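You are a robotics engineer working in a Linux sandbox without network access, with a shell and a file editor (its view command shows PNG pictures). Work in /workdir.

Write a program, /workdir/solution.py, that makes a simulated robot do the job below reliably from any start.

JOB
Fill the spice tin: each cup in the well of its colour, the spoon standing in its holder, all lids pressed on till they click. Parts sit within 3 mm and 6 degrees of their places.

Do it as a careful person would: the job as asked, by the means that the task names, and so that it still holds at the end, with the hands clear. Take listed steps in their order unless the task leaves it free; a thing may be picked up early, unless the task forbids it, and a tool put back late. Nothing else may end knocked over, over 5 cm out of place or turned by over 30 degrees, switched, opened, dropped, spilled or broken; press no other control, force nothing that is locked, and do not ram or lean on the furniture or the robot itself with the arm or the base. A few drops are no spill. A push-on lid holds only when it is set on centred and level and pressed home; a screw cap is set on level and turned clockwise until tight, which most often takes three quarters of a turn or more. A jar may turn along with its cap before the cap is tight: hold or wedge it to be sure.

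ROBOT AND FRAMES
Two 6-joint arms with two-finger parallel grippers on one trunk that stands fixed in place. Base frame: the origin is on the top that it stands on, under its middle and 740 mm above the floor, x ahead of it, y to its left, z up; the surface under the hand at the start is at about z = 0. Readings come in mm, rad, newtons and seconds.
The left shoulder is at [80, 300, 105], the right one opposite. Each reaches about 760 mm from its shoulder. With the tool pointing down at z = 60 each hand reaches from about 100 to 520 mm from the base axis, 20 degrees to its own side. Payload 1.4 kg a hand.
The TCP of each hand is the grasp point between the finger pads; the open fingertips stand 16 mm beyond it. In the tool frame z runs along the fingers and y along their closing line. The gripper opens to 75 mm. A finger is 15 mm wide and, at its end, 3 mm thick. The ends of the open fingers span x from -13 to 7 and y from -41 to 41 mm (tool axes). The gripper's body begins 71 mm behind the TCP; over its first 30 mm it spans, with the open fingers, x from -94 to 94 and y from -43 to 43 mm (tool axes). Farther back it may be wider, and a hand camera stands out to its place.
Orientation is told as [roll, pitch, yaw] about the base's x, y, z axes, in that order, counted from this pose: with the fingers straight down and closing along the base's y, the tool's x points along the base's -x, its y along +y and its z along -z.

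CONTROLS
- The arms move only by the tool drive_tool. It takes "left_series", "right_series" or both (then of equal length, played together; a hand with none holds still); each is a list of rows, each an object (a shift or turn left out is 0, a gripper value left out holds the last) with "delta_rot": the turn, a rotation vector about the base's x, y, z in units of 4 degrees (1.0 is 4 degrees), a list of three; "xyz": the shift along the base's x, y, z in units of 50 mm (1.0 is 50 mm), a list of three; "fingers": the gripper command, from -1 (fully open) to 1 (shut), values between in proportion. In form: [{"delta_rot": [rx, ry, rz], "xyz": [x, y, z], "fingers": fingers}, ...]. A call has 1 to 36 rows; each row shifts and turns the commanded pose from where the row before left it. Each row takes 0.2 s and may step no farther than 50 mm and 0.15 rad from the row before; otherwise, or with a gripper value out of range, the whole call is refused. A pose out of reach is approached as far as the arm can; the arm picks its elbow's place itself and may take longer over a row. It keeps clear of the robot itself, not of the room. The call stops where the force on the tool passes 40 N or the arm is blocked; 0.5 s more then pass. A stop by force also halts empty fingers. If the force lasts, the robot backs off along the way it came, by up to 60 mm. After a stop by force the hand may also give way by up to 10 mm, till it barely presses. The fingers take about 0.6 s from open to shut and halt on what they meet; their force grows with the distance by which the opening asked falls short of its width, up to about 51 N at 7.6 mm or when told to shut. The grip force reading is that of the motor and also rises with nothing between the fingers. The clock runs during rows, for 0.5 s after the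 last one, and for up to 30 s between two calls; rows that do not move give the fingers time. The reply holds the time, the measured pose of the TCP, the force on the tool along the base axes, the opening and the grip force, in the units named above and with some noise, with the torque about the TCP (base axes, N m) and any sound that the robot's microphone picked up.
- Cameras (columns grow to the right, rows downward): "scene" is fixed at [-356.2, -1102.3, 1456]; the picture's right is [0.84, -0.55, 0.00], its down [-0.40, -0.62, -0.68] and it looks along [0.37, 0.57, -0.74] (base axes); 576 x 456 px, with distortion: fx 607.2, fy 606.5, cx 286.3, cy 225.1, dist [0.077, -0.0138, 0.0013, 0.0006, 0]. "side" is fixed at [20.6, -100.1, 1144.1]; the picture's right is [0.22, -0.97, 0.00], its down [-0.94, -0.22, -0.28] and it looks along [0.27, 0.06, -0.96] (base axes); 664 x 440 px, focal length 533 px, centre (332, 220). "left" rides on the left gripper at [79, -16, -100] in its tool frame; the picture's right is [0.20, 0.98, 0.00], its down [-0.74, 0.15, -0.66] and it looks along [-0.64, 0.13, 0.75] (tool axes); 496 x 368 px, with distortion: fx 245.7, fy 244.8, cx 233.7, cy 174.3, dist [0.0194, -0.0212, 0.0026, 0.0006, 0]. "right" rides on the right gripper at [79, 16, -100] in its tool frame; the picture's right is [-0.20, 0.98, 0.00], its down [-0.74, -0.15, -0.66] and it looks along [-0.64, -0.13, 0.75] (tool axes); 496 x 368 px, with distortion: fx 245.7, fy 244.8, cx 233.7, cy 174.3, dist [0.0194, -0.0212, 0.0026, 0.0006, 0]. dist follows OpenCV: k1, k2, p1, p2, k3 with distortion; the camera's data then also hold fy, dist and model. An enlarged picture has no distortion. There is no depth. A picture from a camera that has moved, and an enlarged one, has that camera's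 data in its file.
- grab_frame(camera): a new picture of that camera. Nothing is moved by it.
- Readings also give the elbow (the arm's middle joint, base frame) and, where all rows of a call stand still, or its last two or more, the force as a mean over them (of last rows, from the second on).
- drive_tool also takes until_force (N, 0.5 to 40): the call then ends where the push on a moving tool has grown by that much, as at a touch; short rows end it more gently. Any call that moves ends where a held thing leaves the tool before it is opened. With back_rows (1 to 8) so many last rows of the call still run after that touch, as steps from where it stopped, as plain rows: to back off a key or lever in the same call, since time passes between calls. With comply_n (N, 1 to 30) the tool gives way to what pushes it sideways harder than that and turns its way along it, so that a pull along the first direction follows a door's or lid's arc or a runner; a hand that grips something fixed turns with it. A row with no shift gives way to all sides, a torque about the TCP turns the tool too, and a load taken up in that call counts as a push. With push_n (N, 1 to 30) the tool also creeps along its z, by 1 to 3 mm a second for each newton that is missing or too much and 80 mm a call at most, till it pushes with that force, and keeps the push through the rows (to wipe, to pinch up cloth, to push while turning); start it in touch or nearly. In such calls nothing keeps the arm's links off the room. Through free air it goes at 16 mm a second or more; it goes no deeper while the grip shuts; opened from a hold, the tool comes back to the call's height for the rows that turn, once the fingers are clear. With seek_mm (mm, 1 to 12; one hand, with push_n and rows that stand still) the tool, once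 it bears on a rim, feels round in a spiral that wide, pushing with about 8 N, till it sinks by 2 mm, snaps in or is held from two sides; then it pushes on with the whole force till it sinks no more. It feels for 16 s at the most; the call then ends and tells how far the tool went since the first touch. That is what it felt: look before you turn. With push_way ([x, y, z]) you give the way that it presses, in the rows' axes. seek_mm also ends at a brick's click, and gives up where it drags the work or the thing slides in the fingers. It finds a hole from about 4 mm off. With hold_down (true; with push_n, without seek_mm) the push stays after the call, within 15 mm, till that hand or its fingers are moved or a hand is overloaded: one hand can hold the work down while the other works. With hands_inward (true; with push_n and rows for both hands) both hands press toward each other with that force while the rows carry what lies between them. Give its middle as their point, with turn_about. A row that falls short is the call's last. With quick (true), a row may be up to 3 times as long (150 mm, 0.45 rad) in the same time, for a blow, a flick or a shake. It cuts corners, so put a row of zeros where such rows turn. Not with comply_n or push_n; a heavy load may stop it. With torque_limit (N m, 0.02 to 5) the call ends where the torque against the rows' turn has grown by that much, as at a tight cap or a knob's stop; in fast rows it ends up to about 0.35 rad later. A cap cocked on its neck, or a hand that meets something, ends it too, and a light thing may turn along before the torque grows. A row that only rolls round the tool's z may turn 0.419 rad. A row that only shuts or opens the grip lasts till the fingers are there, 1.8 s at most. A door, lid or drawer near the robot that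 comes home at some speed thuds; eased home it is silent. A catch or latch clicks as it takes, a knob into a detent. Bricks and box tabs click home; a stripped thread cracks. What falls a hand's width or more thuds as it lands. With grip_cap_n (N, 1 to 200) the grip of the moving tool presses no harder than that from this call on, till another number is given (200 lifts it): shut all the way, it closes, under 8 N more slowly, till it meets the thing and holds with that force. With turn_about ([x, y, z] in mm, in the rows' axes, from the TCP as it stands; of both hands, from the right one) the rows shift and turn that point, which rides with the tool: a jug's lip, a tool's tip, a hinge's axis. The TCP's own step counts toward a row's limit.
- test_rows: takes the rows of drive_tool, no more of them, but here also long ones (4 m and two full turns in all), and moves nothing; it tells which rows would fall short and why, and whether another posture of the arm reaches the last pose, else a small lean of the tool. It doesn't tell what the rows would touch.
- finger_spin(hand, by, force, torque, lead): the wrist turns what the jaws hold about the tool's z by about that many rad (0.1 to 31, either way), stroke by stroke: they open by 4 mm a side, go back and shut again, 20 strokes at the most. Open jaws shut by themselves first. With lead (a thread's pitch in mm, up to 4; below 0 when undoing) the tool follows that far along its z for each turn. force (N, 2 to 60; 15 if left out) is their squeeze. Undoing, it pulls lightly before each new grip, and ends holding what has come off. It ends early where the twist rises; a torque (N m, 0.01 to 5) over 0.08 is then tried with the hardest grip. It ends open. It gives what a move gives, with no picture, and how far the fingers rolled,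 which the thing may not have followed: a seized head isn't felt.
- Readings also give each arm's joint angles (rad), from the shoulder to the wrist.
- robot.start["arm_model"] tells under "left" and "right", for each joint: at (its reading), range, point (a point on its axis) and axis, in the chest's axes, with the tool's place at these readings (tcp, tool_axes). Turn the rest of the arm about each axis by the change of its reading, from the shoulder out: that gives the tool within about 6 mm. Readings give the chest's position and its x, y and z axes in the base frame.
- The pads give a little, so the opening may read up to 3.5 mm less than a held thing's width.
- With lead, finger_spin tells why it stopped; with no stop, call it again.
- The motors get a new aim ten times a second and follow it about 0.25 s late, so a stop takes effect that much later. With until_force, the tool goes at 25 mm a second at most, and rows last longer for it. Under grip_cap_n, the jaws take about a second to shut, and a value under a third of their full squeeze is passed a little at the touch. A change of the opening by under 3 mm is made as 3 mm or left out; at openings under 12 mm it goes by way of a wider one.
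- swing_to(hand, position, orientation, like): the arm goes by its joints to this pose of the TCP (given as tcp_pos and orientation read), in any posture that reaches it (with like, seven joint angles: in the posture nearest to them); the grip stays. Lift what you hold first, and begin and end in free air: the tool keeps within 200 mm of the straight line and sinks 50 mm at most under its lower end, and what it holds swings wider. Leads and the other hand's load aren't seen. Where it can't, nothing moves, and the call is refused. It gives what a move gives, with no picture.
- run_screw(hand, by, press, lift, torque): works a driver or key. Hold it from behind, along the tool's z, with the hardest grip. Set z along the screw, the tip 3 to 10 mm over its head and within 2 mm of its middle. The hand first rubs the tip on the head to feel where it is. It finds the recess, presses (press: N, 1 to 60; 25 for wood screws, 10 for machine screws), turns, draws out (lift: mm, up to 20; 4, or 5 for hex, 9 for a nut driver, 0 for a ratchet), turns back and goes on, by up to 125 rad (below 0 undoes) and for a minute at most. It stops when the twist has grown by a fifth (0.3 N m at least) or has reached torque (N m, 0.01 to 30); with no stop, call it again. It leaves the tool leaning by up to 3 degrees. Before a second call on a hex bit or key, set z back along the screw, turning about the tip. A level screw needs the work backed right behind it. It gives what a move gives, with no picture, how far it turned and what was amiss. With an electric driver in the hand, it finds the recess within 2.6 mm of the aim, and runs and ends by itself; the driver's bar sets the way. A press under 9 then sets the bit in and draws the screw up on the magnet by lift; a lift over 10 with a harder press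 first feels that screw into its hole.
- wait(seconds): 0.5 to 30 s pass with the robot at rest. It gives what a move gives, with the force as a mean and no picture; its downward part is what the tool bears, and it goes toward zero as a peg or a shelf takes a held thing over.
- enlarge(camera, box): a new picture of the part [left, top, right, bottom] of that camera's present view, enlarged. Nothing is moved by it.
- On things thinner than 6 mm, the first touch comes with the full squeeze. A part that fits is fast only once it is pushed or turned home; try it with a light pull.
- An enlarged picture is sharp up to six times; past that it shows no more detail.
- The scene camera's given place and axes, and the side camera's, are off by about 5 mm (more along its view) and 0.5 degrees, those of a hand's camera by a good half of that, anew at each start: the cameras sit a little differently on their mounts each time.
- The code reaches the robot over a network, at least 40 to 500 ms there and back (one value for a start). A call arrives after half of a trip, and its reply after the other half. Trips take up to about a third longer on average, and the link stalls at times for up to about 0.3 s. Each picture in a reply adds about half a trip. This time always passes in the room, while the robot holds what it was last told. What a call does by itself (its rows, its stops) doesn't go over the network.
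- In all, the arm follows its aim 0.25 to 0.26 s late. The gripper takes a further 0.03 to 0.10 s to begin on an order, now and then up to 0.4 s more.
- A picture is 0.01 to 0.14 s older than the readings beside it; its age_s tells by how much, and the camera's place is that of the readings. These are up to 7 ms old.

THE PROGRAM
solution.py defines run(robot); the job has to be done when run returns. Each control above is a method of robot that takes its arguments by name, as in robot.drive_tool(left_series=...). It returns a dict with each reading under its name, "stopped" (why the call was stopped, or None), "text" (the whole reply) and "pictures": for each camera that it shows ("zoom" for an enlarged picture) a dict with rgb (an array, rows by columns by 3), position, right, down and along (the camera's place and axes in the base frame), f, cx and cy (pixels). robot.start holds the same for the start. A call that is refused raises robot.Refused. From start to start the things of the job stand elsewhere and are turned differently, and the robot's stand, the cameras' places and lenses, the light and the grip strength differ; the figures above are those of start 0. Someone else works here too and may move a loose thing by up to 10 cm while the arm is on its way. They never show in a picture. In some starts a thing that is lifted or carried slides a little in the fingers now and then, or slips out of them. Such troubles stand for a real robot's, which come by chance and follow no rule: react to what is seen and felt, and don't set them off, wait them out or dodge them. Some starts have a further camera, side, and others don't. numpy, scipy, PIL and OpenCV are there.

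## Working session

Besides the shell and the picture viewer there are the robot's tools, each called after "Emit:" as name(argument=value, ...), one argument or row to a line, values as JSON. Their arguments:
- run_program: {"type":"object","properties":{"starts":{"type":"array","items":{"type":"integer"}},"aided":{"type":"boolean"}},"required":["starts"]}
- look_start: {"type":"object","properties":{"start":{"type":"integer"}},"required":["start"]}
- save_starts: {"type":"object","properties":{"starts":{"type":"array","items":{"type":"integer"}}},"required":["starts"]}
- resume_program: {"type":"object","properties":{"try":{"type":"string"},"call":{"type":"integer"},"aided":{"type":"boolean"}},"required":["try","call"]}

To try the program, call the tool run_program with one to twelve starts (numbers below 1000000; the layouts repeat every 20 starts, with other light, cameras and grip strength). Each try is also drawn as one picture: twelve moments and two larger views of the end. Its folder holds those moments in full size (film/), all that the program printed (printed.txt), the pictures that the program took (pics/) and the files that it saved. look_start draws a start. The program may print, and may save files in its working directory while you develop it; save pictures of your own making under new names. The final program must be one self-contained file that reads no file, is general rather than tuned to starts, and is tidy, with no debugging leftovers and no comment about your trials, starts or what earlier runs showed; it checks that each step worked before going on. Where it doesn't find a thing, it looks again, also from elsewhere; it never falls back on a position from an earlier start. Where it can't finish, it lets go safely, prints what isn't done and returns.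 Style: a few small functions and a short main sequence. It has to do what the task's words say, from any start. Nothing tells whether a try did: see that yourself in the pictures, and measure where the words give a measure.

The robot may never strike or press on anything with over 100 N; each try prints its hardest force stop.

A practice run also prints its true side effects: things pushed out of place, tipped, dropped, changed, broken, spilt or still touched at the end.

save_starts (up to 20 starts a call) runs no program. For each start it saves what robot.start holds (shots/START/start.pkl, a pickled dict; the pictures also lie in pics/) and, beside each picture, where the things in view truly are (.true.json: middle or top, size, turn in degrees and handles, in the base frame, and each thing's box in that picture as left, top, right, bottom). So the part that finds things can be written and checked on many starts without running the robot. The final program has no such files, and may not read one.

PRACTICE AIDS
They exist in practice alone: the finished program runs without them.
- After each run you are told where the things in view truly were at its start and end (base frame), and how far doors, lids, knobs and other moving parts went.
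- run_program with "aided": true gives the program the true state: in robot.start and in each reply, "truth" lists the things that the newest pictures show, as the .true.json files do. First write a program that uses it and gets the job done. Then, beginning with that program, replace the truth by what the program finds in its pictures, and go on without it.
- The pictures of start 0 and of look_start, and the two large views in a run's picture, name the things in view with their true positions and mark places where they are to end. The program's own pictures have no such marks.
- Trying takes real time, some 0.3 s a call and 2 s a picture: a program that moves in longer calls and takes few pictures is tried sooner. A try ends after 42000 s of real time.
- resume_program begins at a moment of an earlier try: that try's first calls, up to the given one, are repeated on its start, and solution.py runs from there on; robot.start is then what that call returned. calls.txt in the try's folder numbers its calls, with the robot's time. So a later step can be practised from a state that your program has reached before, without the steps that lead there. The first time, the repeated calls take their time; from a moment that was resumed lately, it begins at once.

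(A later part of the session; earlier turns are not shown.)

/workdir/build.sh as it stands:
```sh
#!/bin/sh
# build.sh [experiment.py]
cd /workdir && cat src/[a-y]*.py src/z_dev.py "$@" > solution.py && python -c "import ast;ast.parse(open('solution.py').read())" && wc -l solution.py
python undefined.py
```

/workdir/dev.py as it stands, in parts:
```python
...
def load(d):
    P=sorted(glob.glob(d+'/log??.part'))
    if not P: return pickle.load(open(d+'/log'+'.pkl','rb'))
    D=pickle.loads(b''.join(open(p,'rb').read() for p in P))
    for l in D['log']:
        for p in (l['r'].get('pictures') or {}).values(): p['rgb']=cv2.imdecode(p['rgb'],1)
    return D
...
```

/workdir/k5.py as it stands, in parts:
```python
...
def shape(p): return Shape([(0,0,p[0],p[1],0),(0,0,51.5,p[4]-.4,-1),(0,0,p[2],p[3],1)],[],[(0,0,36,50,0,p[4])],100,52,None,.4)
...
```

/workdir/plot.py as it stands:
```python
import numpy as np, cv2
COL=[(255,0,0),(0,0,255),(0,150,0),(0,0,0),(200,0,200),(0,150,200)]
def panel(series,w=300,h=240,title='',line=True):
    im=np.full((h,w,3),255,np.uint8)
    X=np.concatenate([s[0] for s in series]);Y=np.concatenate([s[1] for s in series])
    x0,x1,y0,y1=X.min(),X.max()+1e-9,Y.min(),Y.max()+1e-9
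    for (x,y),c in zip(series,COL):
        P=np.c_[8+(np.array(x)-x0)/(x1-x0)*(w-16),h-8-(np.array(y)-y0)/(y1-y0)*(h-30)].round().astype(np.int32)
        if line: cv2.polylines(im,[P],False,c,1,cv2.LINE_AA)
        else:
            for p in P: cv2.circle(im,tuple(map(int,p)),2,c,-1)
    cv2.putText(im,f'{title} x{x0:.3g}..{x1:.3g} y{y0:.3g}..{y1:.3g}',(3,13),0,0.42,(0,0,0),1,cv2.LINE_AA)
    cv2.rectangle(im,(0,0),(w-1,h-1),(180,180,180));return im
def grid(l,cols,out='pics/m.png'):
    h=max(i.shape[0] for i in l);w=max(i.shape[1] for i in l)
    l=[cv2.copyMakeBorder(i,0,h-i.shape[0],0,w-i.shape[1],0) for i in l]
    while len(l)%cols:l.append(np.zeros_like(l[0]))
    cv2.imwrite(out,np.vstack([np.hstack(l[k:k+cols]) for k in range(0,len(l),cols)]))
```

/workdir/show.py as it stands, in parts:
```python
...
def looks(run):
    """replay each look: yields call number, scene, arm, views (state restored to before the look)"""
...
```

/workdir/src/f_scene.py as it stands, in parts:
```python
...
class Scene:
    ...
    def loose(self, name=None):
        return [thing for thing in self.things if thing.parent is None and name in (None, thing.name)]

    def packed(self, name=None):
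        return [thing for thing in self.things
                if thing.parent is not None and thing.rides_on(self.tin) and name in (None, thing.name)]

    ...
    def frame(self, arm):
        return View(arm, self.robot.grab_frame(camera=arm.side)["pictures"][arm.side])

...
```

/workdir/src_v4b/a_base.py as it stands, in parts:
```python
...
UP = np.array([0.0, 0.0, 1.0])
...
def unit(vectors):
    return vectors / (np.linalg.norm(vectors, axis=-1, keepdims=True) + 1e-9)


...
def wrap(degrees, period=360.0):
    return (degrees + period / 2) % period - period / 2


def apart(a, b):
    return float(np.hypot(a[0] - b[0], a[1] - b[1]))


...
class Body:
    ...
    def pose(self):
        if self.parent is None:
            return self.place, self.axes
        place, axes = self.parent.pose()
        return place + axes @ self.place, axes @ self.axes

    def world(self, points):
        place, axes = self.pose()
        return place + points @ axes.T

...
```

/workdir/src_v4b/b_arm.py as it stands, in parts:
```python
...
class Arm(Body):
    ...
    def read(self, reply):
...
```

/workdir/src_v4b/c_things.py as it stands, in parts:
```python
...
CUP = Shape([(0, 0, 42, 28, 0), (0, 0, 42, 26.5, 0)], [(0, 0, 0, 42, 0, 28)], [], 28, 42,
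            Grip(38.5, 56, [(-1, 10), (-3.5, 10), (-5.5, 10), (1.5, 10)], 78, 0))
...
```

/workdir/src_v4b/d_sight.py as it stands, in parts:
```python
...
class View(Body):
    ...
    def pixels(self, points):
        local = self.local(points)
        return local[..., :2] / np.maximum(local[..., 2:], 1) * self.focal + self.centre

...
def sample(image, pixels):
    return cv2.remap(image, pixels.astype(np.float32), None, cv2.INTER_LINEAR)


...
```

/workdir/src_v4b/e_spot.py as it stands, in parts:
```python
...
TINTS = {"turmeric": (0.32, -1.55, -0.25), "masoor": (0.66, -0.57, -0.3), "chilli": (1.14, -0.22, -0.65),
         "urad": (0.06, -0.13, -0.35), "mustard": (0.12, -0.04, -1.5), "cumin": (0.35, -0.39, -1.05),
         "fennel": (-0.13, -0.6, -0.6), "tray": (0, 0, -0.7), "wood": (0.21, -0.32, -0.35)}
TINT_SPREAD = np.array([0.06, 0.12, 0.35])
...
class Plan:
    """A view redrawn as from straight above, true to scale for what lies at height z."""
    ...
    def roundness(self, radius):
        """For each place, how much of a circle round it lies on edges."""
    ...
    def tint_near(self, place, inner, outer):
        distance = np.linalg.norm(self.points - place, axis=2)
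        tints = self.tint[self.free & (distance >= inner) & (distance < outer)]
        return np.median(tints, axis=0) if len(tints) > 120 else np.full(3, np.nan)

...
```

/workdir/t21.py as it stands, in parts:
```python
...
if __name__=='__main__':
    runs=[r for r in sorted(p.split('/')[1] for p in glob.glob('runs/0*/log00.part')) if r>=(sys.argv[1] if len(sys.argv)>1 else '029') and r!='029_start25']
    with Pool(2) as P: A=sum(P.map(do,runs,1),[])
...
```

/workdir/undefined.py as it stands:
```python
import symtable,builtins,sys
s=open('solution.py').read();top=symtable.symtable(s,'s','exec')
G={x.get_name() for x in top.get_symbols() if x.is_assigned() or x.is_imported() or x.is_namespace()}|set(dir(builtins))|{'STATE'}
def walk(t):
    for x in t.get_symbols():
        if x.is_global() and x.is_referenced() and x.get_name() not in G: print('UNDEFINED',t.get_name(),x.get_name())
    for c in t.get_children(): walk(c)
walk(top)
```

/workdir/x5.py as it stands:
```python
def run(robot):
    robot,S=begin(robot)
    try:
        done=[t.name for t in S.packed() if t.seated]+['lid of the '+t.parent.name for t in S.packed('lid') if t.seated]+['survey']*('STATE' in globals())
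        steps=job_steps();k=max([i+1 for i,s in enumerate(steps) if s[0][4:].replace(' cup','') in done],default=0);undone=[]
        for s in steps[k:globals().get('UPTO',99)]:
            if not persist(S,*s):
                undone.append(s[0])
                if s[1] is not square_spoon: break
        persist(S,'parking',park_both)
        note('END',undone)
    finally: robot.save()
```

```bash
cd /workdir
cat pv.py; echo ----; cat ns.py; echo ----; cat why.py; echo ----; cat mkstate.py; echo; ls runs/053_start422 | head; ls runs/053_start422/pics | wc -l; grep -n "left the tool" runs/053_start422/calls.txt | head; head -5 runs/053_start422/calls.txt
```

```text
"""pv.py RUN lo hi [pattern] [cols] [scale]: montage of a try's pictures"""
import sys,glob,cv2,os
from plot import grid
run=sys.argv[1].replace('s','_start');lo,hi=int(sys.argv[2]),int(sys.argv[3]);pat=sys.argv[4] if len(sys.argv)>4 else ''
F=sorted((int(os.path.basename(f).split('_')[0]),f) for f in glob.glob(f'runs/{run}/pics/*{pat}*.png'));out=[]
for n,f in F:
    if lo<=n<=hi:
        im=cv2.imread(f);s=float(sys.argv[6]) if len(sys.argv)>6 else 1;im=cv2.resize(im,None,fx=s,fy=s,interpolation=cv2.INTER_AREA);cv2.putText(im,str(n),(5,18),0,.6,(0,0,255),2);out.append(im)
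print(len(out));grid(out[:24],int(sys.argv[5]) if len(sys.argv)>5 else 4,'pics/m.jpg')
----
import sys,re,glob
run=glob.glob('runs/'+sys.argv[1].replace('s','_start'))[0];lo,hi=int(sys.argv[2]),int(sys.argv[3]);skip=sys.argv[4].split(',') if len(sys.argv)>4 else ['settled','REPLY','support']
for l in open(run+'/notes.txt'):
    m=re.match(r'\[(\d+)\] (\S+)',l)
    if m and lo<=int(m[1])<=hi and m[2] not in skip: print(l.rstrip()[:130].replace(', ',','))
----
# why.py scale RUN:call ...   replay looks, print supports, overlay -> pics/m.jpg
from show import *
import dev
out=[];F=dev.fit
def spy(views,things,*a,**k):
    s=F(views,things,*a,**k);print('   ',' '.join('%s %.2f%s'%(t.name[:4],v,t.pose()[0][:2].round().astype(int).tolist() if t.parent is None else '') for t,v in s.items()));spy.things=list(things);spy.views=views;return s
dev.fit=spy
for arg in sys.argv[2:]:
    run,want=arg.split(':');run=glob.glob('/workdir/runs/'+run.replace('s','_start'))[0].split('/')[-1]
    for n,make in looks(run):
        if str(n) in want.split(','):
            S,a,V=make();print(run,n,a.side,a.place.round());seen=S.look(a,focus(S,a,V))
            print('   ->',np.degrees(rotvec(a.skew)),a.shift)
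            for im in [overlay(v,spy.things,float(sys.argv[1]),others=S.things) for v in spy.views[-1:]]: cv2.putText(im,str(n),(5,18),0,.6,(0,0,255),2);out.append(im)
grid(out,3,'pics/m.jpg')
----
"""mkstate.py RUN CALL -> state.py ; resume at CALL (the next call must be a grab_frame)"""
from dev import *
import base64
d=load(f'/workdir/runs/{sys.argv[1]}');n=int(sys.argv[2]);l=d['log'][n-d.get('first',0)]
assert l['state'],l['name']
st=dict(call=n,state=l['state'],start={k:v for k,v in d['start'].items() if k not in('pictures','truth')})
open('/workdir/state.py','w').write('import base64\nSTATE=pickle.loads(base64.b64decode(%r))\n'%base64.b64encode(pickle.dumps(st)))

calls.txt
film
film.png
pics
printed.txt
solution.py
932
1 2.5 s drive_tool
2 6.6 s drive_tool
3 6.7 s grab_frame
4 9.6 s drive_tool
5 9.8 s grab_frame
```

View /workdir/runs/053_start422/film.png

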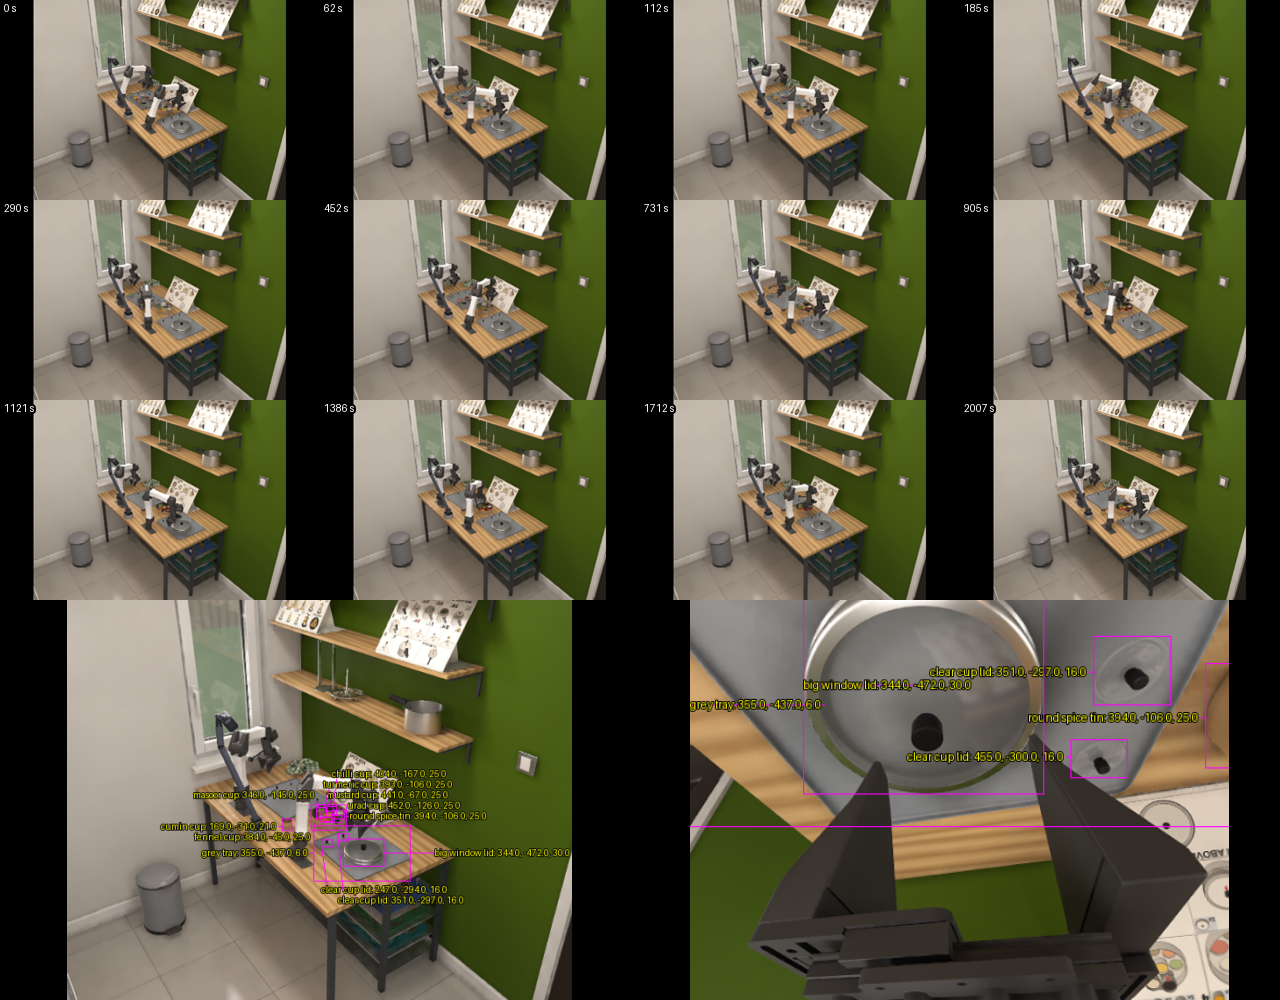

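```bash
cd /workdir && grep -v -e 'drive_tool$' -e 'grab_frame$' -e 'enlarge$' runs/053_start422/calls.txt | head; ls runs/053_start422/pics | grep png | sed -n '150,260p' | tr '\n' ' '; cat runs/053_start422/pics/$(ls runs/053_start422/pics | grep json | sed -n 150p) | head -c 700
```

```text
303_zoom.png 307_right.png 308_zoom.png 315_right.png 316_zoom.png 319_right.png 320_zoom.png 323_right.png 324_zoom.png 326_right.png 327_zoom.png 329_right.png 330_zoom.png 333_right.png 334_zoom.png 342_right.png 343_zoom.png 345_right.png 347_right.png 348_zoom.png 355_right.png 356_zoom.png 359_right.png 360_zoom.png 362_right.png 363_zoom.png 366_right.png 367_zoom.png 371_left.png 372_zoom.png 374_left.png 375_zoom.png 378_left.png 379_zoom.png 381_left.png 383_left.png 387_left.png 388_zoom.png 392_right.png 393_zoom.png 395_right.png 396_zoom.png 399_right.png 400_zoom.png 403_right.png 404_zoom.png 406_right.png 409_right.png 410_zoom.png 414_right.png 415_zoom.png 417_right.png 418_zoom.png 421_right.png 422_zoom.png 425_left.png 426_zoom.png 429_left.png 430_zoom.png 433_left.png 434_zoom.png 436_left.png 438_left.png 442_left.png 443_zoom.png 446_right.png 447_zoom.png 450_right.png 451_zoom.png 454_right.png 455_zoom.png 458_right.png 461_left.png 462_zoom.png 464_left.png 465_zoom.png 468_left.png 469_zoom.png 472_left.png 473_zoom.png 476_left.png 478_left.png 482_left.png 483_zoom.png 486_right.png 487_zoom.png 489_right.png 490_zoom.png 493_right.png 494_zoom.png 496_right.png 499_right.png 500_zoom.png 502_right.png 503_zoom.png 506_right.png 507_zoom.png 509_right.png 510_zoom.png 513_right.png 514_zoom.png 517_left.png 518_zoom.png 520_left.png 521_zoom.png 524_left.png 525_zoom.png 528_left.png 530_left.png 534_left.png 535_zoom.png {"position": [343.4, -121.8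, 135.6], "right": [0.1206, 0.9902, 0.0696], "down": [0.5561, -0.1255, 0.8216], "along": [0.8224, -0.0604, -0.5658], "f": 601.5, "cx": 224.2, "cy": 312.9, "age_s": 0.02}
```

```bash
cd /workdir && python pv.py 053s422 423 470 't.png' 4 0.7 2>&1 | tail -1; python - <<'E'
import glob,cv2,os
from plot import grid
out=[]
for f in sorted(glob.glob('runs/053_start422/pics/*.png'),key=lambda f:int(os.path.basename(f).split('_')[0])):
    n=int(os.path.basename(f).split('_')[0])
    if 423<=n<=470 and 'zoom' not in f:
        im=cv2.resize(cv2.imread(f),None,fx=.7,fy=.7,interpolation=cv2.INTER_AREA);cv2.putText(im,os.path.basename(f)[:-4],(5,18),0,.6,(0,0,255),2);out.append(im)
grid(out,4,'pics/m.jpg');print(len(out))
E
```

```text
ValueError: max() iterable argument is empty
13
```

View /workdir/pics/m.jpg

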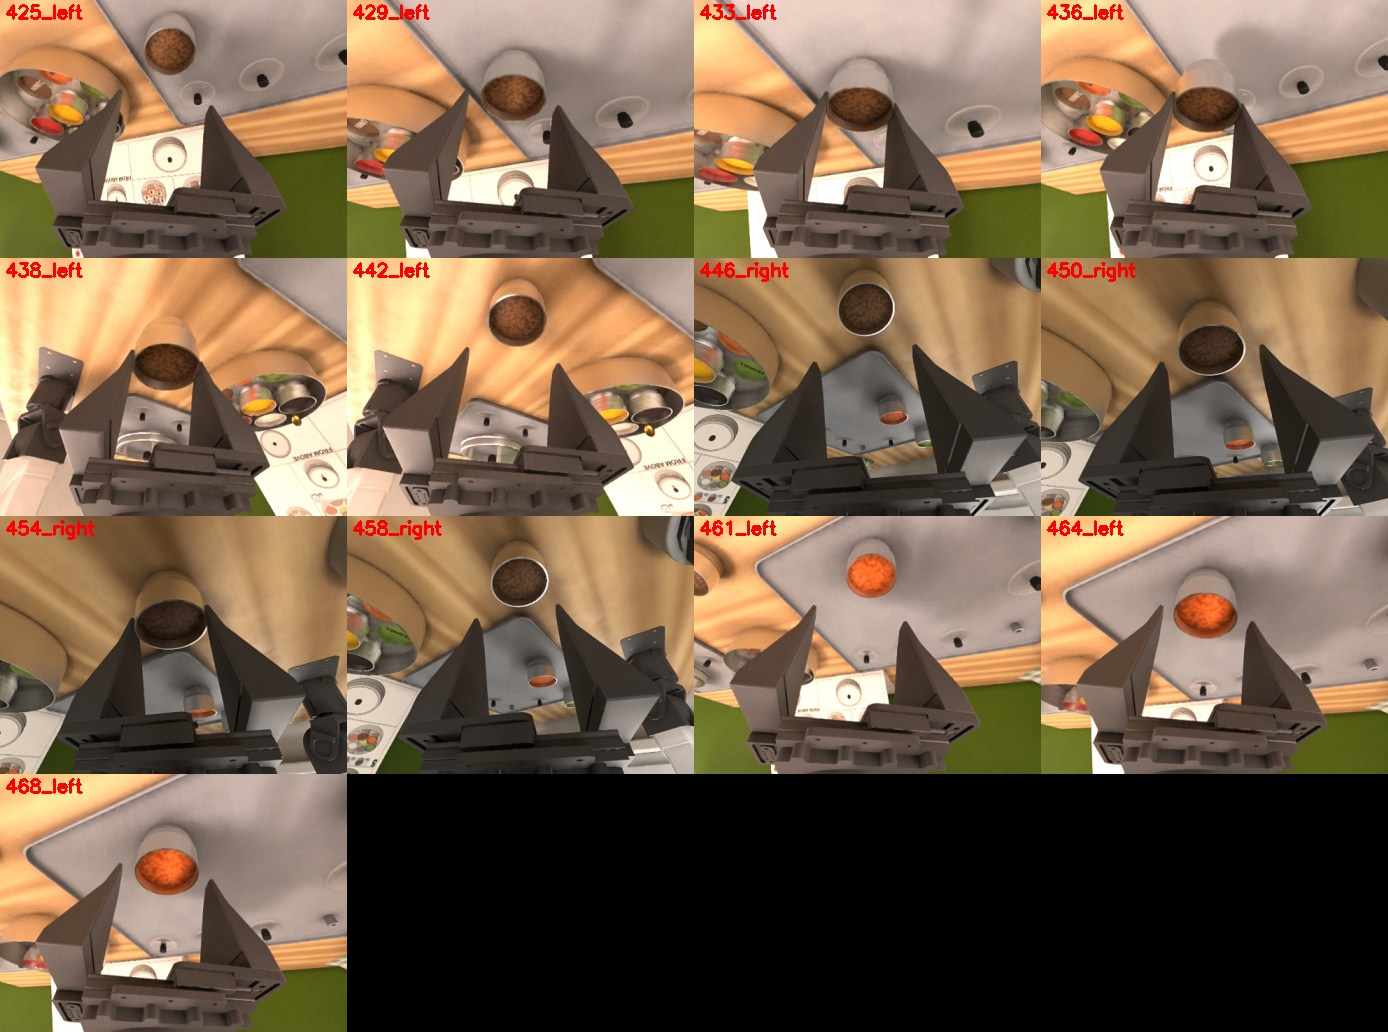

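```bash
cd /workdir && ./build.sh x5.py
```

```text
1657 solution.py
```

Emit:
run_program(
  starts=[422,414],
  aided=true,
)

```text
start 422: the program ran to its end; ended at 1979 s after 1113 calls; force stops 0; side effects: none; picture: runs/054_start422/film.png
truly, at the start (base frame, mm): round spice tin middle [393.0, -106.0, 25.0], turned -80.0 degrees; mustard cup middle [252.0, 90.0, 25.0], turned -88.0 degrees; masoor cup middle [248.0, 182.0, 25.0], turned -88.0 degrees; turmeric cup middle [245.0, 274.0, 25.0], turned -88.0 degrees; fennel cup middle [241.0, 366.0, 25.0], turned -88.0 degrees; cumin cup middle [356.0, 94.0, 25.0], turned -88.0 degrees; chilli cup middle [352.0, 186.0, 25.0], turned -88.0 degrees; urad cup middle [349.0, 278.0, 25.0], turned -88.0 degrees; clear cup lid middle [345.0, 369.0, 16.0], turned -88.0 degrees; clear cup lid middle [460.0, 98.0, 16.0], turned -88.0 degrees; clear cup lid middle [456.0, 189.0, 16.0], turned -88.0 degrees; clear cup lid middle [453.0, 281.0, 16.0], turned -88.0 degrees; clear cup lid middle [247.0, -294.0, 16.0], turned -92.0 degrees; clear cup lid middle [351.0, -297.0, 16.0], turned -92.0 degrees; clear cup lid middle [455.0, -300.0, 16.0], turned -92.0 degrees; big window lid middle [344.0, -472.0, 30.0], turned -92.0 degrees
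truly, at the end (base frame, mm): round spice tin middle [393.0, -105.0, 25.0], turned -80.0 degrees; little brass spoon middle [475.0, -92.0, 38.0], turned -80.0 degrees; mustard cup middle [440.0, -66.0, 25.0], turned -85.0 degrees; masoor cup middle [336.0, -85.0, 25.0], turned 144.0 degrees; turmeric cup middle [393.0, -106.0, 25.0], turned 166.0 degrees; fennel cup middle [382.0, -46.0, 25.0], turned -128.0 degrees; cumin cup middle [346.0, -145.0, 25.0], turned -169.0 degrees; chilli cup middle [404.0, -166.0, 25.0], turned -127.0 degrees; urad cup middle [450.0, -126.0, 25.0], turned 138.0 degrees; clear cup lid middle [336.0, -85.0, 53.0], turned 155.0 degrees; clear cup lid middle [404.0, -166.0, 53.0], turned -175.0 degrees; clear cup lid middle [346.0, -145.0, 53.0], turned 174.0 degrees; clear cup lid middle [382.0, -46.0, 53.0], turned 175.0 degrees; clear cup lid middle [393.0, -106.0, 53.0], turned -57.0 degrees; clear cup lid middle [450.0, -126.0, 53.0], turned -71.0 degrees; clear cup lid middle [440.0, -66.0, 53.0], turned -60.0 degrees
[569] TROUBLE the masoor cup: the masoor is not to be found
[1113] END []

start 414: the program ran to its end; ended at 1403 s after 912 calls; force stops 0; side effects: none; picture: runs/054_start414/film.png
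truly, at the start (base frame, mm): round spice tin middle [385.0, -101.0, 25.0], turned -89.0 degrees; little brass spoon middle [456.0, 367.0, 30.0], turned -92.0 degrees; mustard cup middle [240.0, 97.0, 25.0], turned -92.0 degrees; masoor cup middle [242.0, 189.0, 25.0], turned -92.0 degrees; turmeric cup middle [245.0, 281.0, 25.0], turned -92.0 degrees; fennel cup middle [248.0, 373.0, 25.0], turned -92.0 degrees; cumin cup middle [344.0, 94.0, 25.0], turned -92.0 degrees; chilli cup middle [346.0, 186.0, 25.0], turned -92.0 degrees; urad cup middle [349.0, 278.0, 25.0], turned -92.0 degrees; clear cup lid middle [352.0, 370.0, 16.0], turned -92.0 degrees; clear cup lid middle [448.0, 91.0, 16.0], turned -92.0 degrees; clear cup lid middle [450.0, 183.0, 16.0], turned -92.0 degrees; clear cup lid middle [453.0, 275.0, 16.0], turned -92.0 degrees; clear cup lid middle [246.0, -290.0, 16.0], turned -88.0 degrees; clear cup lid middle [350.0, -285.0, 16.0], turned -88.0 degrees; clear cup lid middle [454.0, -281.0, 16.0], turned -88.0 degrees
truly, at the end (base frame, mm): round spice tin middle [386.0, -101.0, 25.0], turned -89.0 degrees; little brass spoon middle [468.0, -100.0, 38.0], turned -91.0 degrees; mustard cup middle [439.0, -70.0, 25.0], turned -108.0 degrees; masoor cup middle [332.0, -71.0, 25.0], turned 140.0 degrees; turmeric cup middle [386.0, -102.0, 25.0], turned 159.0 degrees; fennel cup middle [385.0, -40.0, 25.0], turned -145.0 degrees; cumin cup middle [333.0, -133.0, 25.0], turned -126.0 degrees; chilli cup middle [387.0, -162.0, 25.0], turned -134.0 degrees; urad cup middle [439.0, -131.0, 25.0], turned 132.0 degrees; clear cup lid middle [332.0, -71.0, 53.0], turned 161.0 degrees; clear cup lid middle [387.0, -162.0, 53.0], turned -177.0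 degrees; clear cup lid middle [333.0, -133.0, 53.0], turned -178.0 degrees; clear cup lid middle [385.0, -40.0, 53.0], turned 173.0 degrees; clear cup lid middle [386.0, -102.0, 53.0], turned -49.0 degrees; clear cup lid middle [439.0, -131.0, 53.0], turned -66.0 degrees; clear cup lid middle [439.0, -70.0, 53.0], turned -59.0 degrees
[912] END []
```

```bash
cd /workdir && cat show.py | head -50; cat dev.py; cat > t60.py <<'E'
# names and tints of discs near the true masoor cup, per look
from show import *
import dev
run=sys.argv[1];want=sys.argv[2];last=None
d=load(f'/workdir/runs/{run}')
for n,make in looks(run):
    l=d['log'][n-1] if d['log'][n-1]['name']=='grab_frame' else d['log'][n]
    T=[t for t in l['r'].get('truth',[]) if t['name']==want+' cup']
    if not T or n>int(sys.argv[3]): continue
    S,a,V=make();v=S.frame(a);P=Plan(v,46);c=np.array(T[0]['centre'])
    score=P.roundness(27.2)*(np.linalg.norm(P.points[...,:2]-c[:2],axis=2)<30)
    cell=np.unravel_index(score.argmax(),score.shape)
    if score.max()<.5: continue
    tint,around=(P.tint_near(P.points[cell],*r) for r in((0,19),(30,38)));un=tint-[0,0,(around[2]+.8)/2]
    o=sorted((np.linalg.norm((un-TINTS[k])/TINT_SPREAD),k) for k in TINTS)[:2]
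    px=v.pixels(P.points[cell][None]).astype(int)[0];raw=l['r']['pictures'][a.side]['rgb'][max(px[1]-5,0):px[1]+6,max(px[0]-5,0):px[0]+6].reshape(-1,3)
    k=[t for t in S.loose() if t.shape is CUP and apart(t.place,c)<35]
    print(n,a.side[0],'%.2f'%score.max(),tint.round(2),'%.2f'%around[2],' '.join('%s %.1f'%(k,x) for x,k in o),np.median(raw,0),'el%.2f'%unit(P.eye-P.points[cell])[2],[(t.name,round(t.light,2)) for t in k])
print(S.left.gain,S.right.gain)
E
python t60.py 054_start422 masoor 640 2>&1 | tail -50
```

```text
from dev import *
exec(open("/workdir/src/z_dev.py").read())
def looks(run):
    """replay each look: yields call number, scene, arm, views (state restored to before the look)"""
    d=load(f'/workdir/runs/{run}');S=Scene(Fake(d['start']));A={'left':S.left,'right':S.right};L=d['log']
    if not any('gain' in (l['state'] or {}) for l in L):
        for s,a in A.items():
            P=[l['r']['pictures'][s] for l in L if l['name']=='grab_frame' and l['kw']['camera']==s][:5]
            if P: balance(a,[View(a,p) for p in P])
    for i,l in enumerate(L):
        r=l['r']
        if 'left_tcp_pos' in r:
            for a in A.values(): a.read(r)
        if l['name']=='grab_frame' and l['state']:
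            def make(l=l,i=i):
                restore(S,l['state']);a=A[l['kw']['camera']];V=[View(a,l['r']['pictures'][a.side])]
                if i+1<len(L) and L[i+1]['name']=='enlarge': V.append(View(a,L[i+1]['r']['pictures']['zoom']))
                S.frame=lambda a:V[0];S.close_up=lambda v,p:V[1:]
                return S,a,V
            yield i+1+d.get('first',0),make
def focus(S,a,V):
    if len(V)<2: return None
    if len(S.packed())<2 and S.tin and np.ptp(V[1].pixels(S.tin.corners(0)),axis=0).max()<600 and V[1].shows(S.tin.world(UP*30)[None])[0]: return S.tin
    if a.held: return a.held
    return min([t for t in S.things if t.shape is not TIN],key=lambda t:np.linalg.norm(V[1].pixels(t.world(UP*t.shape.height/2))-np.array(V[1].size)/2))
if __name__=='__main__':
    out=[];want=[int(x) for x in sys.argv[4:]]
    for n,make in looks(sys.argv[1]):
        if n in want:
            S,a,V=make();seen=S.look(a,focus(S,a,V))
            print(n,a.place,np.degrees(rotvec(a.skew)),a.shift,[(t.name,t.pose()[0].round(1).tolist()) for t in seen])
            for v in V:
                im=overlay(v,seen,float(sys.argv[3]),others=S.things);cv2.putText(im,str(n),(5,18),0,.6,(0,0,255),2);out.append(im)
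    grid(out,int(sys.argv[2]),'pics/m.jpg')
import pickle,glob,json,sys,time
for _f in sorted(glob.glob('/workdir/src/[a-y]*.py')): exec(compile(open(_f).read(),_f,'exec'))
from plot import grid
def load(d):
    P=sorted(glob.glob(d+'/log??.part'))
    if not P: return pickle.load(open(d+'/log'+'.pkl','rb'))
    D=pickle.loads(b''.join(open(p,'rb').read() for p in P))
    for l in D['log']:
        for p in (l['r'].get('pictures') or {}).values(): p['rgb']=cv2.imdecode(p['rgb'],1)
    return D
class Fake:
    def __init__(s,start): s.start=start
def frames(run,tag=None):
    """yield (arms, side, picture, entry) along a Spy log"""
    d=load(f'/workdir/runs/{run}');F=Fake(d['start']);A={s:Arm(F,s) for s in('left','right')}
    for l in d['log']:
        r=l['r']
        if 'left_tcp_pos' in r:
            for a in A.values(): a.read(r)
        if r.get('pictures') and (tag is None or l['tag']==tag): yield A,l['kw']['camera'],list(r['pictures'].values())[0],l
def overlay(view,things,s=2,gamma=.7,others=()):
    im=cv2.resize((255*view.rgb**gamma).astype(np.uint8)[...,::-1],None,fx=s,fy=s,interpolation=cv2.INTER_CUBIC)
    for t in things:
        P,_=open_edges(view,t,list(things)+list(others))
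        for u in view.pixels(P): cv2.circle(im,(int(round((u[0]+.5)*s-.5)),int(round((u[1]+.5)*s-.5))),1 if s>2 else 0,(0,255,0),-1)
    cs,_=cv2.findContours(cv2.resize(view.free,None,fx=s,fy=s).astype(np.uint8),cv2.RETR_LIST,cv2.CHAIN_APPROX_SIMPLE);cv2.drawContours(im,cs,-1,(255,0,255),1)
    return im
def truth(n):
    T=[]
    for c in ('scene','side','left','right'):
        try: L=json.load(open(f'/workdir/shots/{n%20}/pics/000_{c}.true.json'))['things']
        except FileNotFoundError: continue
        for t in L:
            if not any(t['centre']==u['centre'] for u in T): T.append(t)
    return T
def as_things(T):
    out=[]
    for t in T:
        n=t['name'];sh=TIN if 'tin' in n.split() else LID if 'clear' in n else BIG_LID if 'big' in n else SPOON if 'spoon' in n else CUP if 'cup' in n else None
        if sh: out.append(Thing(n.split()[0] if sh is CUP else {id(TIN):'tin',id(LID):'lid',id(BIG_LID):'big lid',id(SPOON):'spoon'}[id(sh)],sh,at_height(t['centre'],t['foot_top_z'][0]),turned(t['yaw']+90)))
    return out
np.set_printoptions(precision=2,suppress=True,linewidth=170)
11 r 0.54 [nan nan nan] -0.85 turmeric nan masoor nan [174.  90.  57.] el0.58 []
13 r 0.75 [ 0.6  -0.38 -0.55] -0.89 masoor 1.9 cumin 4.5 [175.  91.  57.] el0.57 []
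14 r 0.71 [ 0.6  -0.39 -0.54] -0.90 masoor 1.9 cumin 4.5 [175.  93.  59.] el0.56 [('masoor', np.float32(-0.55))]
32 l 0.87 [ 0.55 -0.62  0.02] -0.50 masoor 1.9 cumin 4.7 [255. 162.  83.] el0.94 [('masoor', np.float32(-0.55))]
34 l 0.64 [ 0.61 -0.58  0.01] -0.27 masoor 0.8 cumin 5.2 [254. 136.  73.] el0.62 [('masoor', np.float32(-0.55))]
46 l 0.72 [ 0.46 -0.51 -0.46] -0.74 cumin 2.6 masoor 3.4 [255. 147.  77.] el0.62 [('masoor', np.float32(-0.55))]
47 l 0.78 [ 0.43 -0.51 -0.46] -0.68 cumin 2.2 wood 4.0 [255. 156.  82.] el0.58 [('cumin', np.float32(-0.46))]
49 l 0.89 [ 0.42 -0.53 -0.45] -0.93 cumin 2.5 wood 3.9 [254. 160.  84.] el0.93 [('cumin', np.float32(-0.46))]
50 l 0.87 [ 0.4  -0.53 -0.45] -0.93 cumin 2.4 wood 3.6 [255. 164.  85.] el0.93 [('cumin', np.float32(-0.45))]
138 l 0.90 [ 0.61 -0.71 -0.46] -0.89 masoor 1.4 cumin 5.5 [255. 129.  56.] el0.78 [('cumin', np.float32(-0.45))]
141 l 0.91 [ 0.67 -0.74 -0.46] -0.97 masoor 1.4 cumin 6.4 [255. 117.  49.] el0.66 [('cumin', np.float32(-0.45))]
145 l 0.91 [ 0.64 -0.73 -0.46] -0.93 masoor 1.4 cumin 5.9 [255. 125.  53.] el0.66 [('cumin', np.float32(-0.45))]
149 l 0.90 [ 0.64 -0.74 -0.46] -0.92 masoor 1.5 cumin 5.9 [255. 123.  52.] el0.59 [('cumin', np.float32(-0.45))]
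152 l 0.91 [ 0.65 -0.71 -0.46] -0.90 masoor 1.2 cumin 6.0 [255. 122.  53.] el0.79 [('cumin', np.float32(-0.45))]
263 r 0.88 [ 0.62 -0.4  -0.56] -0.90 masoor 1.7 cumin 4.7 [163.  84.  53.] el0.63 [('cumin', np.float32(-0.45))]
500 r 0.77 [ 0.6  -0.38 -0.54] -0.82 masoor 2.0 cumin 4.4 [175.  91.  58.] el0.58 [('cumin', np.float32(-0.45))]
518 r 0.88 [ 0.68 -0.52 -0.71] -0.96 masoor 1.1 cumin 5.7 [139.  67.  36.] el0.64 [('cumin', np.float32(-0.45))]
521 l 0.89 [ 0.51 -0.56 -0.45] -0.77 masoor 2.5 cumin 3.5 [255. 149.  76.] el0.93 [('cumin', np.float32(-0.45))]
523 l 0.90 [ 0.67 -0.72 -0.46] -0.74 masoor 1.4 cumin 6.3 [255. 127.  53.] el0.80 [('cumin', np.float32(-0.45))]
525 l 0.93 [ 0.49 -0.63 -0.45] -0.87 masoor 2.9 cumin 3.5 [255. 147.  69.] el0.82 [('cumin', np.float32(-0.45))]
537 l 0.92 [ 0.52 -0.66 -0.46] -0.77 masoor 2.6 cumin 4.0 [255. 146.  66.] el0.74 [('cumin', np.float32(-0.45))]
539 l 0.91 [ 0.45 -0.51 -0.46] -0.65 cumin 2.5 masoor 3.6 [255. 155.  83.] el0.69 [('cumin', np.float32(-0.45))]
550 l 0.57 [nan nan nan] -0.62 turmeric nan masoor nan [253. 151.  83.] el0.60 []
607 r 0.66 [ 0.61 -0.4  -0.53] -0.81 masoor 1.8 cumin 4.6 [169.  91.  57.] el0.58 []
610 l 0.91 [ 0.7  -0.74 -0.47] -0.90 masoor 1.6 cumin 6.7 [253. 108.  43.] el0.82 [('masoor', np.float32(-0.55))]
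613 l 0.90 [ 0.72 -0.76 -0.62] -0.80 masoor 2.1 cumin 7.0 [241. 101.  42.] el0.73 [('masoor', np.float32(-0.47))]
617 l 0.89 [ 0.72 -0.77 -1.12] -0.79 masoor 3.1 cumin 7.0 [139.  57.  22.] el0.67 []
626 l 0.87 [ 0.72 -0.75 -0.5 ] -0.51 masoor 2.0 cumin 6.9 [255. 113.  47.] el0.81 [('masoor', np.float32(-0.47))]
630 r 0.85 [ 0.71 -0.61 -0.48] -0.53 masoor 1.3 cumin 6.4 [179.  84.  41.] el0.88 [('masoor', np.float32(-0.47))]
633 r 0.74 [ 0.7  -0.57 -0.8 ] -0.69 masoor 1.7 cumin 6.1 [131.  60.  31.] el0.72 [('masoor', np.float32(-0.47))]
637 r 0.67 [ 0.68 -0.55 -1.04] -0.87 masoor 2.0 cumin 5.6 [101.  47.  26.] el0.63 []
[0.62 0.7  0.75] [0.95 0.98 1.02]
```

```bash
cd /workdir; python - <<'E'
import glob,cv2,os,json,numpy as np
from plot import grid
for f in sorted(glob.glob('runs/053_start414/pics/*zoom.json'),key=lambda f:int(os.path.basename(f).split('_')[0])):
    n=int(os.path.basename(f).split('_')[0]);j=json.load(open(f))
    p=np.array([467,-100,50])-j['position'];z=p@j['along'];u=j['f']*(p@j['right'])/z+j['cx'];v=j['f']*(p@j['down'])/z+j['cy']
    im=cv2.imread(f[:-4]+'png');h,w=im.shape[:2]
    if abs(u-w/2)<w/5 and abs(v-h/2)<h/3: print(n,np.round(j['position']),round(u),round(v),end=' | ')
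E
```

```text
86 [254.  98. 225.] 309 211 | 91 [ 270. -291.  224.] 170 177 | 95 [351. -52. 122.] 197 155 | 96 [ 270. -291.  224.] 250 182 | 110 [348. -54. 104.] 209 180 | 111 [ 270. -291.  224.] 262 207 | 115 [348. -55.  92.] 199 216 | 116 [ 270. -291.  224.] 262 224 | 121 [ 271. -291.  224.] 272 262 | 128 [ 405. -196.  187.] 272 239 | 132 [ 404. -200.  186.] 280 240 | 136 [ 403. -203.  144.] 278 241 | 141 [ 404. -200.  143.] 265 243 | 149 [349. -86. 150.] 251 215 | 197 [ 303. -138.  215.] 190 265 | 356 [ 344. -251.  215.] 174 294 | 539 [ 430. -218.  190.] 276 244 | 543 [ 368. -166.  183.] 267 232 | 546 [ 366. -162.  147.] 286 232 | 553 [350. -86. 151.] 267 222 | 568 [ 301. -134.  199.] 173 292 | 597 [ 348. -154.  196.] 337 192 | 
```

```bash
cd /workdir && cat > pn.py <<'E'
"""pn.py RUN cols scale n n n ... : montage of chosen pictures"""
import glob,cv2,os,sys
from plot import grid
run=sys.argv[1].replace('s','_start');s=float(sys.argv[3]);out=[]
F={int(os.path.basename(f).split('_')[0]):f for f in glob.glob(f'runs/{run}/pics/*.png')}
for n in map(int,sys.argv[4:]):
    im=cv2.resize(cv2.imread(F[n]),None,fx=s,fy=s,interpolation=cv2.INTER_AREA);cv2.putText(im,str(n),(5,18),0,.6,(0,0,255),2);out.append(im)
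grid(out,int(sys.argv[2]),'pics/m.jpg')
E
python pn.py 053s414 4 0.75 132 141 149 356 539 543 546 553; sed -n 534,556p runs/053_start414/calls.txt | tr '\n' ';'
```

```text
534 799.1 s enlarge;535 804.6 s drive_tool;536 804.7 s grab_frame;537 804.9 s enlarge;538 806.4 s drive_tool;539 808.0 s drive_tool;540 808.0 s grab_frame;541 808.3 s enlarge;542 811.0 s drive_tool;543 811.0 s grab_frame;544 814.2 s drive_tool;545 814.3 s grab_frame;546 814.5 s enlarge;547 817.9 s drive_tool;548 819.3 s drive_tool;549 822.1 s drive_tool;550 822.2 s grab_frame;551 822.4 s enlarge;552 824.2 s drive_tool;553 824.2 s grab_frame;554 824.5 s enlarge;555 826.6 s drive_tool;556 827.6 s drive_tool;
```

View /workdir/pics/m.jpg

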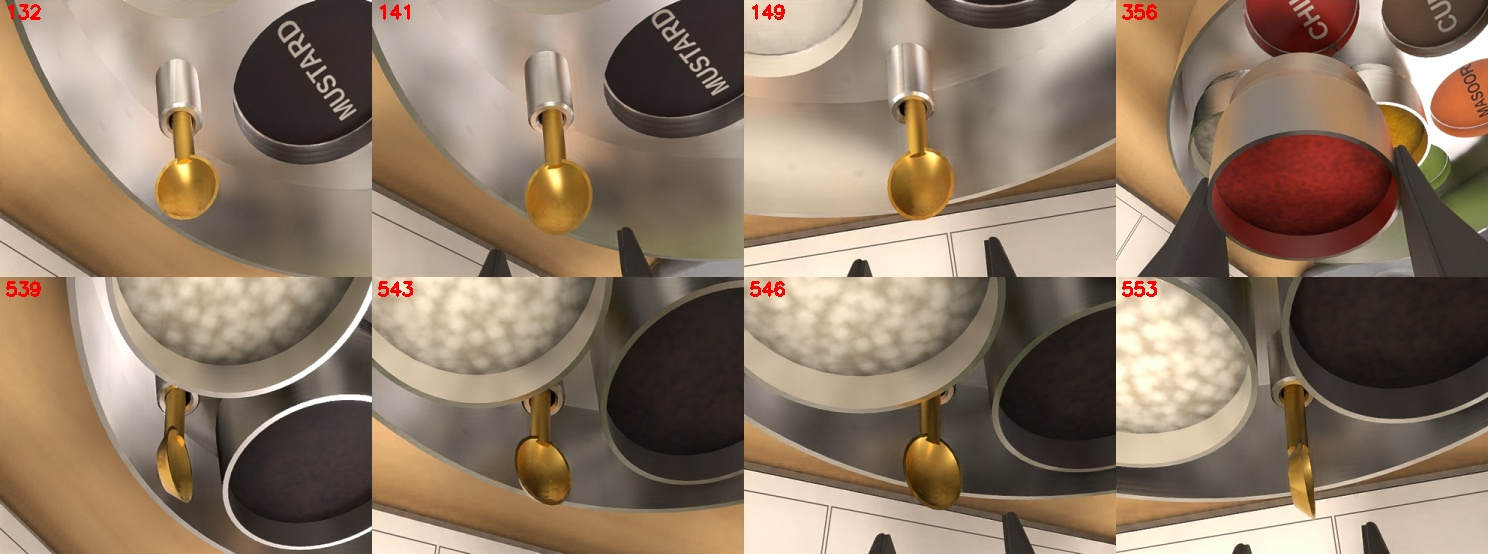

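```bash
cd /workdir; ls -d runs/*/log00.part | sed 's/runs\///;s/\/log00.part//;s/_start/s/' | tr '\n' ' '; nproc; free -g | head -2; df -h . | tail -1
cat > t61.py <<'E'
# collect: spoon close looks (state before the look + pictures + truth), and cup tints
from show import *
import dev,os
from multiprocessing import Pool
def one(run):
    d=load(f'/workdir/runs/{run}');L=d['log'];f=d.get('first',0);sp=[];cups=[]
    if not any('truth' in l['r'] for l in L[:40]): return
    import show;show.load=lambda p:d
    for n,make in looks(run):
        l=L[n-1-f];T=l['r'].get('truth') or []
        if 'gain' not in l['state']: return
        tin=[t for t in T if t['name']=='round spice tin']
        C=[t for t in T if t['name'].endswith(' cup') and t['foot_top_z'][0]<6 and not t.get('tilt') and not(tin and apart(t['centre'],tin[0]['centre'])<100)]
        s=[t for t in T if 'spoon' in t['name']]
        zoom=n-f<len(L) and L[n-f]['name']=='enlarge'
        if not C and not(s and tin and zoom): continue
        S,a,V=make()
        if s and tin and zoom and S.tin and S.packed('spoon') and S.packed('spoon')[0].seated and not a.held:
            me=S.packed('spoon')[0]
            if np.linalg.norm(V[1].pixels(me.world(UP*26))-np.array(V[1].size)/2)<75 and V[1].focal[0]>450 and apart(a.place,me.pose()[0])<40:
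                sp.append(dict(run=run,n=n,state=l['state'],r=l['r'],zoom=L[n-f]['r']['pictures']['zoom'],side=a.side,yaw=wrap(s[0]['yaw']-tin[0]['yaw']),start={k:v for k,v in d['start'].items() if k not in('pictures','truth')}))
        if C:
            v=V[0];P=Plan(v,46);raw=sample(v.rgb/a.gain,v.pixels(P.points));R=P.roundness(27.2)
            for t in C:
                if a.held and a.held.name in t['name'] or any(p.name in t['name'] for p in S.packed() if S.tin): continue
                c=np.array(t['centre']);score=R*(np.linalg.norm(P.points[...,:2]-c[:2],axis=2)<25)
                cell=np.unravel_index(score.argmax(),score.shape)
                if score.max()<.5: continue
                dist=np.linalg.norm(P.points-P.points[cell],axis=2);m=P.free&(dist<19)
                if m.sum()>120: cups.append(dict(run=run,n=n,side=a.side,name=t['name'][:-4],score=score.max(),raw=(raw[m]*255).round().astype(np.uint8),gain=a.gain,around=P.tint_near(P.points[cell],30,38),el=unit(P.eye-P.points[cell])[2],dist=np.linalg.norm(P.eye-P.points[cell])))
    pickle.dump((sp,cups),open(f'/tmp/col_{run}.pkl','wb'));return run,len(sp),len(cups)
if __name__=='__main__':
    R=[p.split('/')[-2] for p in sorted(glob.glob('/workdir/runs/*/log00.part'))]
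    with Pool(2,maxtasksperchild=1) as p:
        for r in p.imap(one,R):
            if r: print(*r,end='; ',flush=True)
E
timeout 570 python t61.py 2>&1 | tail -5 | sed 's/_start/s/g'
```

```text
029s22 029s25 029s28 029s29 029s37 029s39 030s21 030s25 030s26 030s29 030s31 030s36 031s23 031s26 031s32 031s34 031s35 031s38 034s102 034s42 034s44 034s46 034s50 034s51 035s102 035s44 035s50 035s51 035s53 035s56 035s57 035s59 036s60 036s61 036s64 036s73 039s119 039s24 039s26 039s29 039s32 039s41 040s120 040s121 040s122 040s123 040s124 040s125 040s127 040s128 040s129 040s130 040s131 041s131 041s132 041s133 041s134 041s135 041s136 041s137 041s138 041s139 041s145 043s208 043s228 044s151 044s153 044s154 044s156 044s208 044s222 044s229 044s248 046s211 046s212 048s206 048s208 048s211 049s300 049s302 049s306 049s318 050s300 051s300 054s414 054s422 2
               total        used        free      shared  buff/cache   available
Mem:               3           0           3           0           0           3
/dev/vda        252G   23G   59G  29% /
    for r in p.imap(one,R):
             ~~~~~~^^^^^^^
    raise value
KeyError: 'scene'
```

```bash
cd /workdir && python - <<'E'
s=open('t61.py').read()
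s=s.replace("def one(run):\n","def one(run):\n    if os.path.exists(f'/tmp/col_{run}.pkl'): return\n").replace("        if 'gain' not in l['state']: return\n","        if 'gain' not in l['state']: return\n        if l['kw']['camera'] not in('left','right'): continue\n")
open('t61.py','w').write(s)
E
ls /tmp/col_* | wc -l; timeout 575 python t61.py 2>&1 | tail -5 | sed 's/_start/s/g'
```

```text
32
036s60 0 244; 036s61 0 362; 036s64 0 252; 036s73 0 278; 039s119 0 141; 039s24 0 132; 039s26 0 120; 039s29 0 151; 039s32 0 136; 039s41 0 135; 040s120 0 123; 040s121 0 139; 040s122 0 131; 040s123 0 122; 040s124 0 134; 040s125 0 200; 040s127 0 124; 040s128 0 122; 040s129 0 134; 040s130 0 109; 040s131 0 116; 041s131 0 118; 041s132 0 150; 041s133 0 167; 041s134 0 118; 041s135 0 143; 041s136 0 127; 041s137 0 144; 041s138 0 146; 041s139 0 174; 041s145 0 167; 043s208 0 123; 043s228 0 122; 044s151 0 112; 044s153 0 166; 044s154 0 135; 044s156 0 116; 044s208 0 122; 044s222 0 121; 044s229 0 120; 044s248 0 126; 046s211 0 76; 046s212 0 102; 048s206 4 51; 048s208 5 45; 048s211 8 43; 049s300 4 151; 049s302 9 119; 049s306 8 110; 049s318 8 132; 050s300 0 132; 051s300 0 4; 054s414 9 119; 054s422 8 136; 
```

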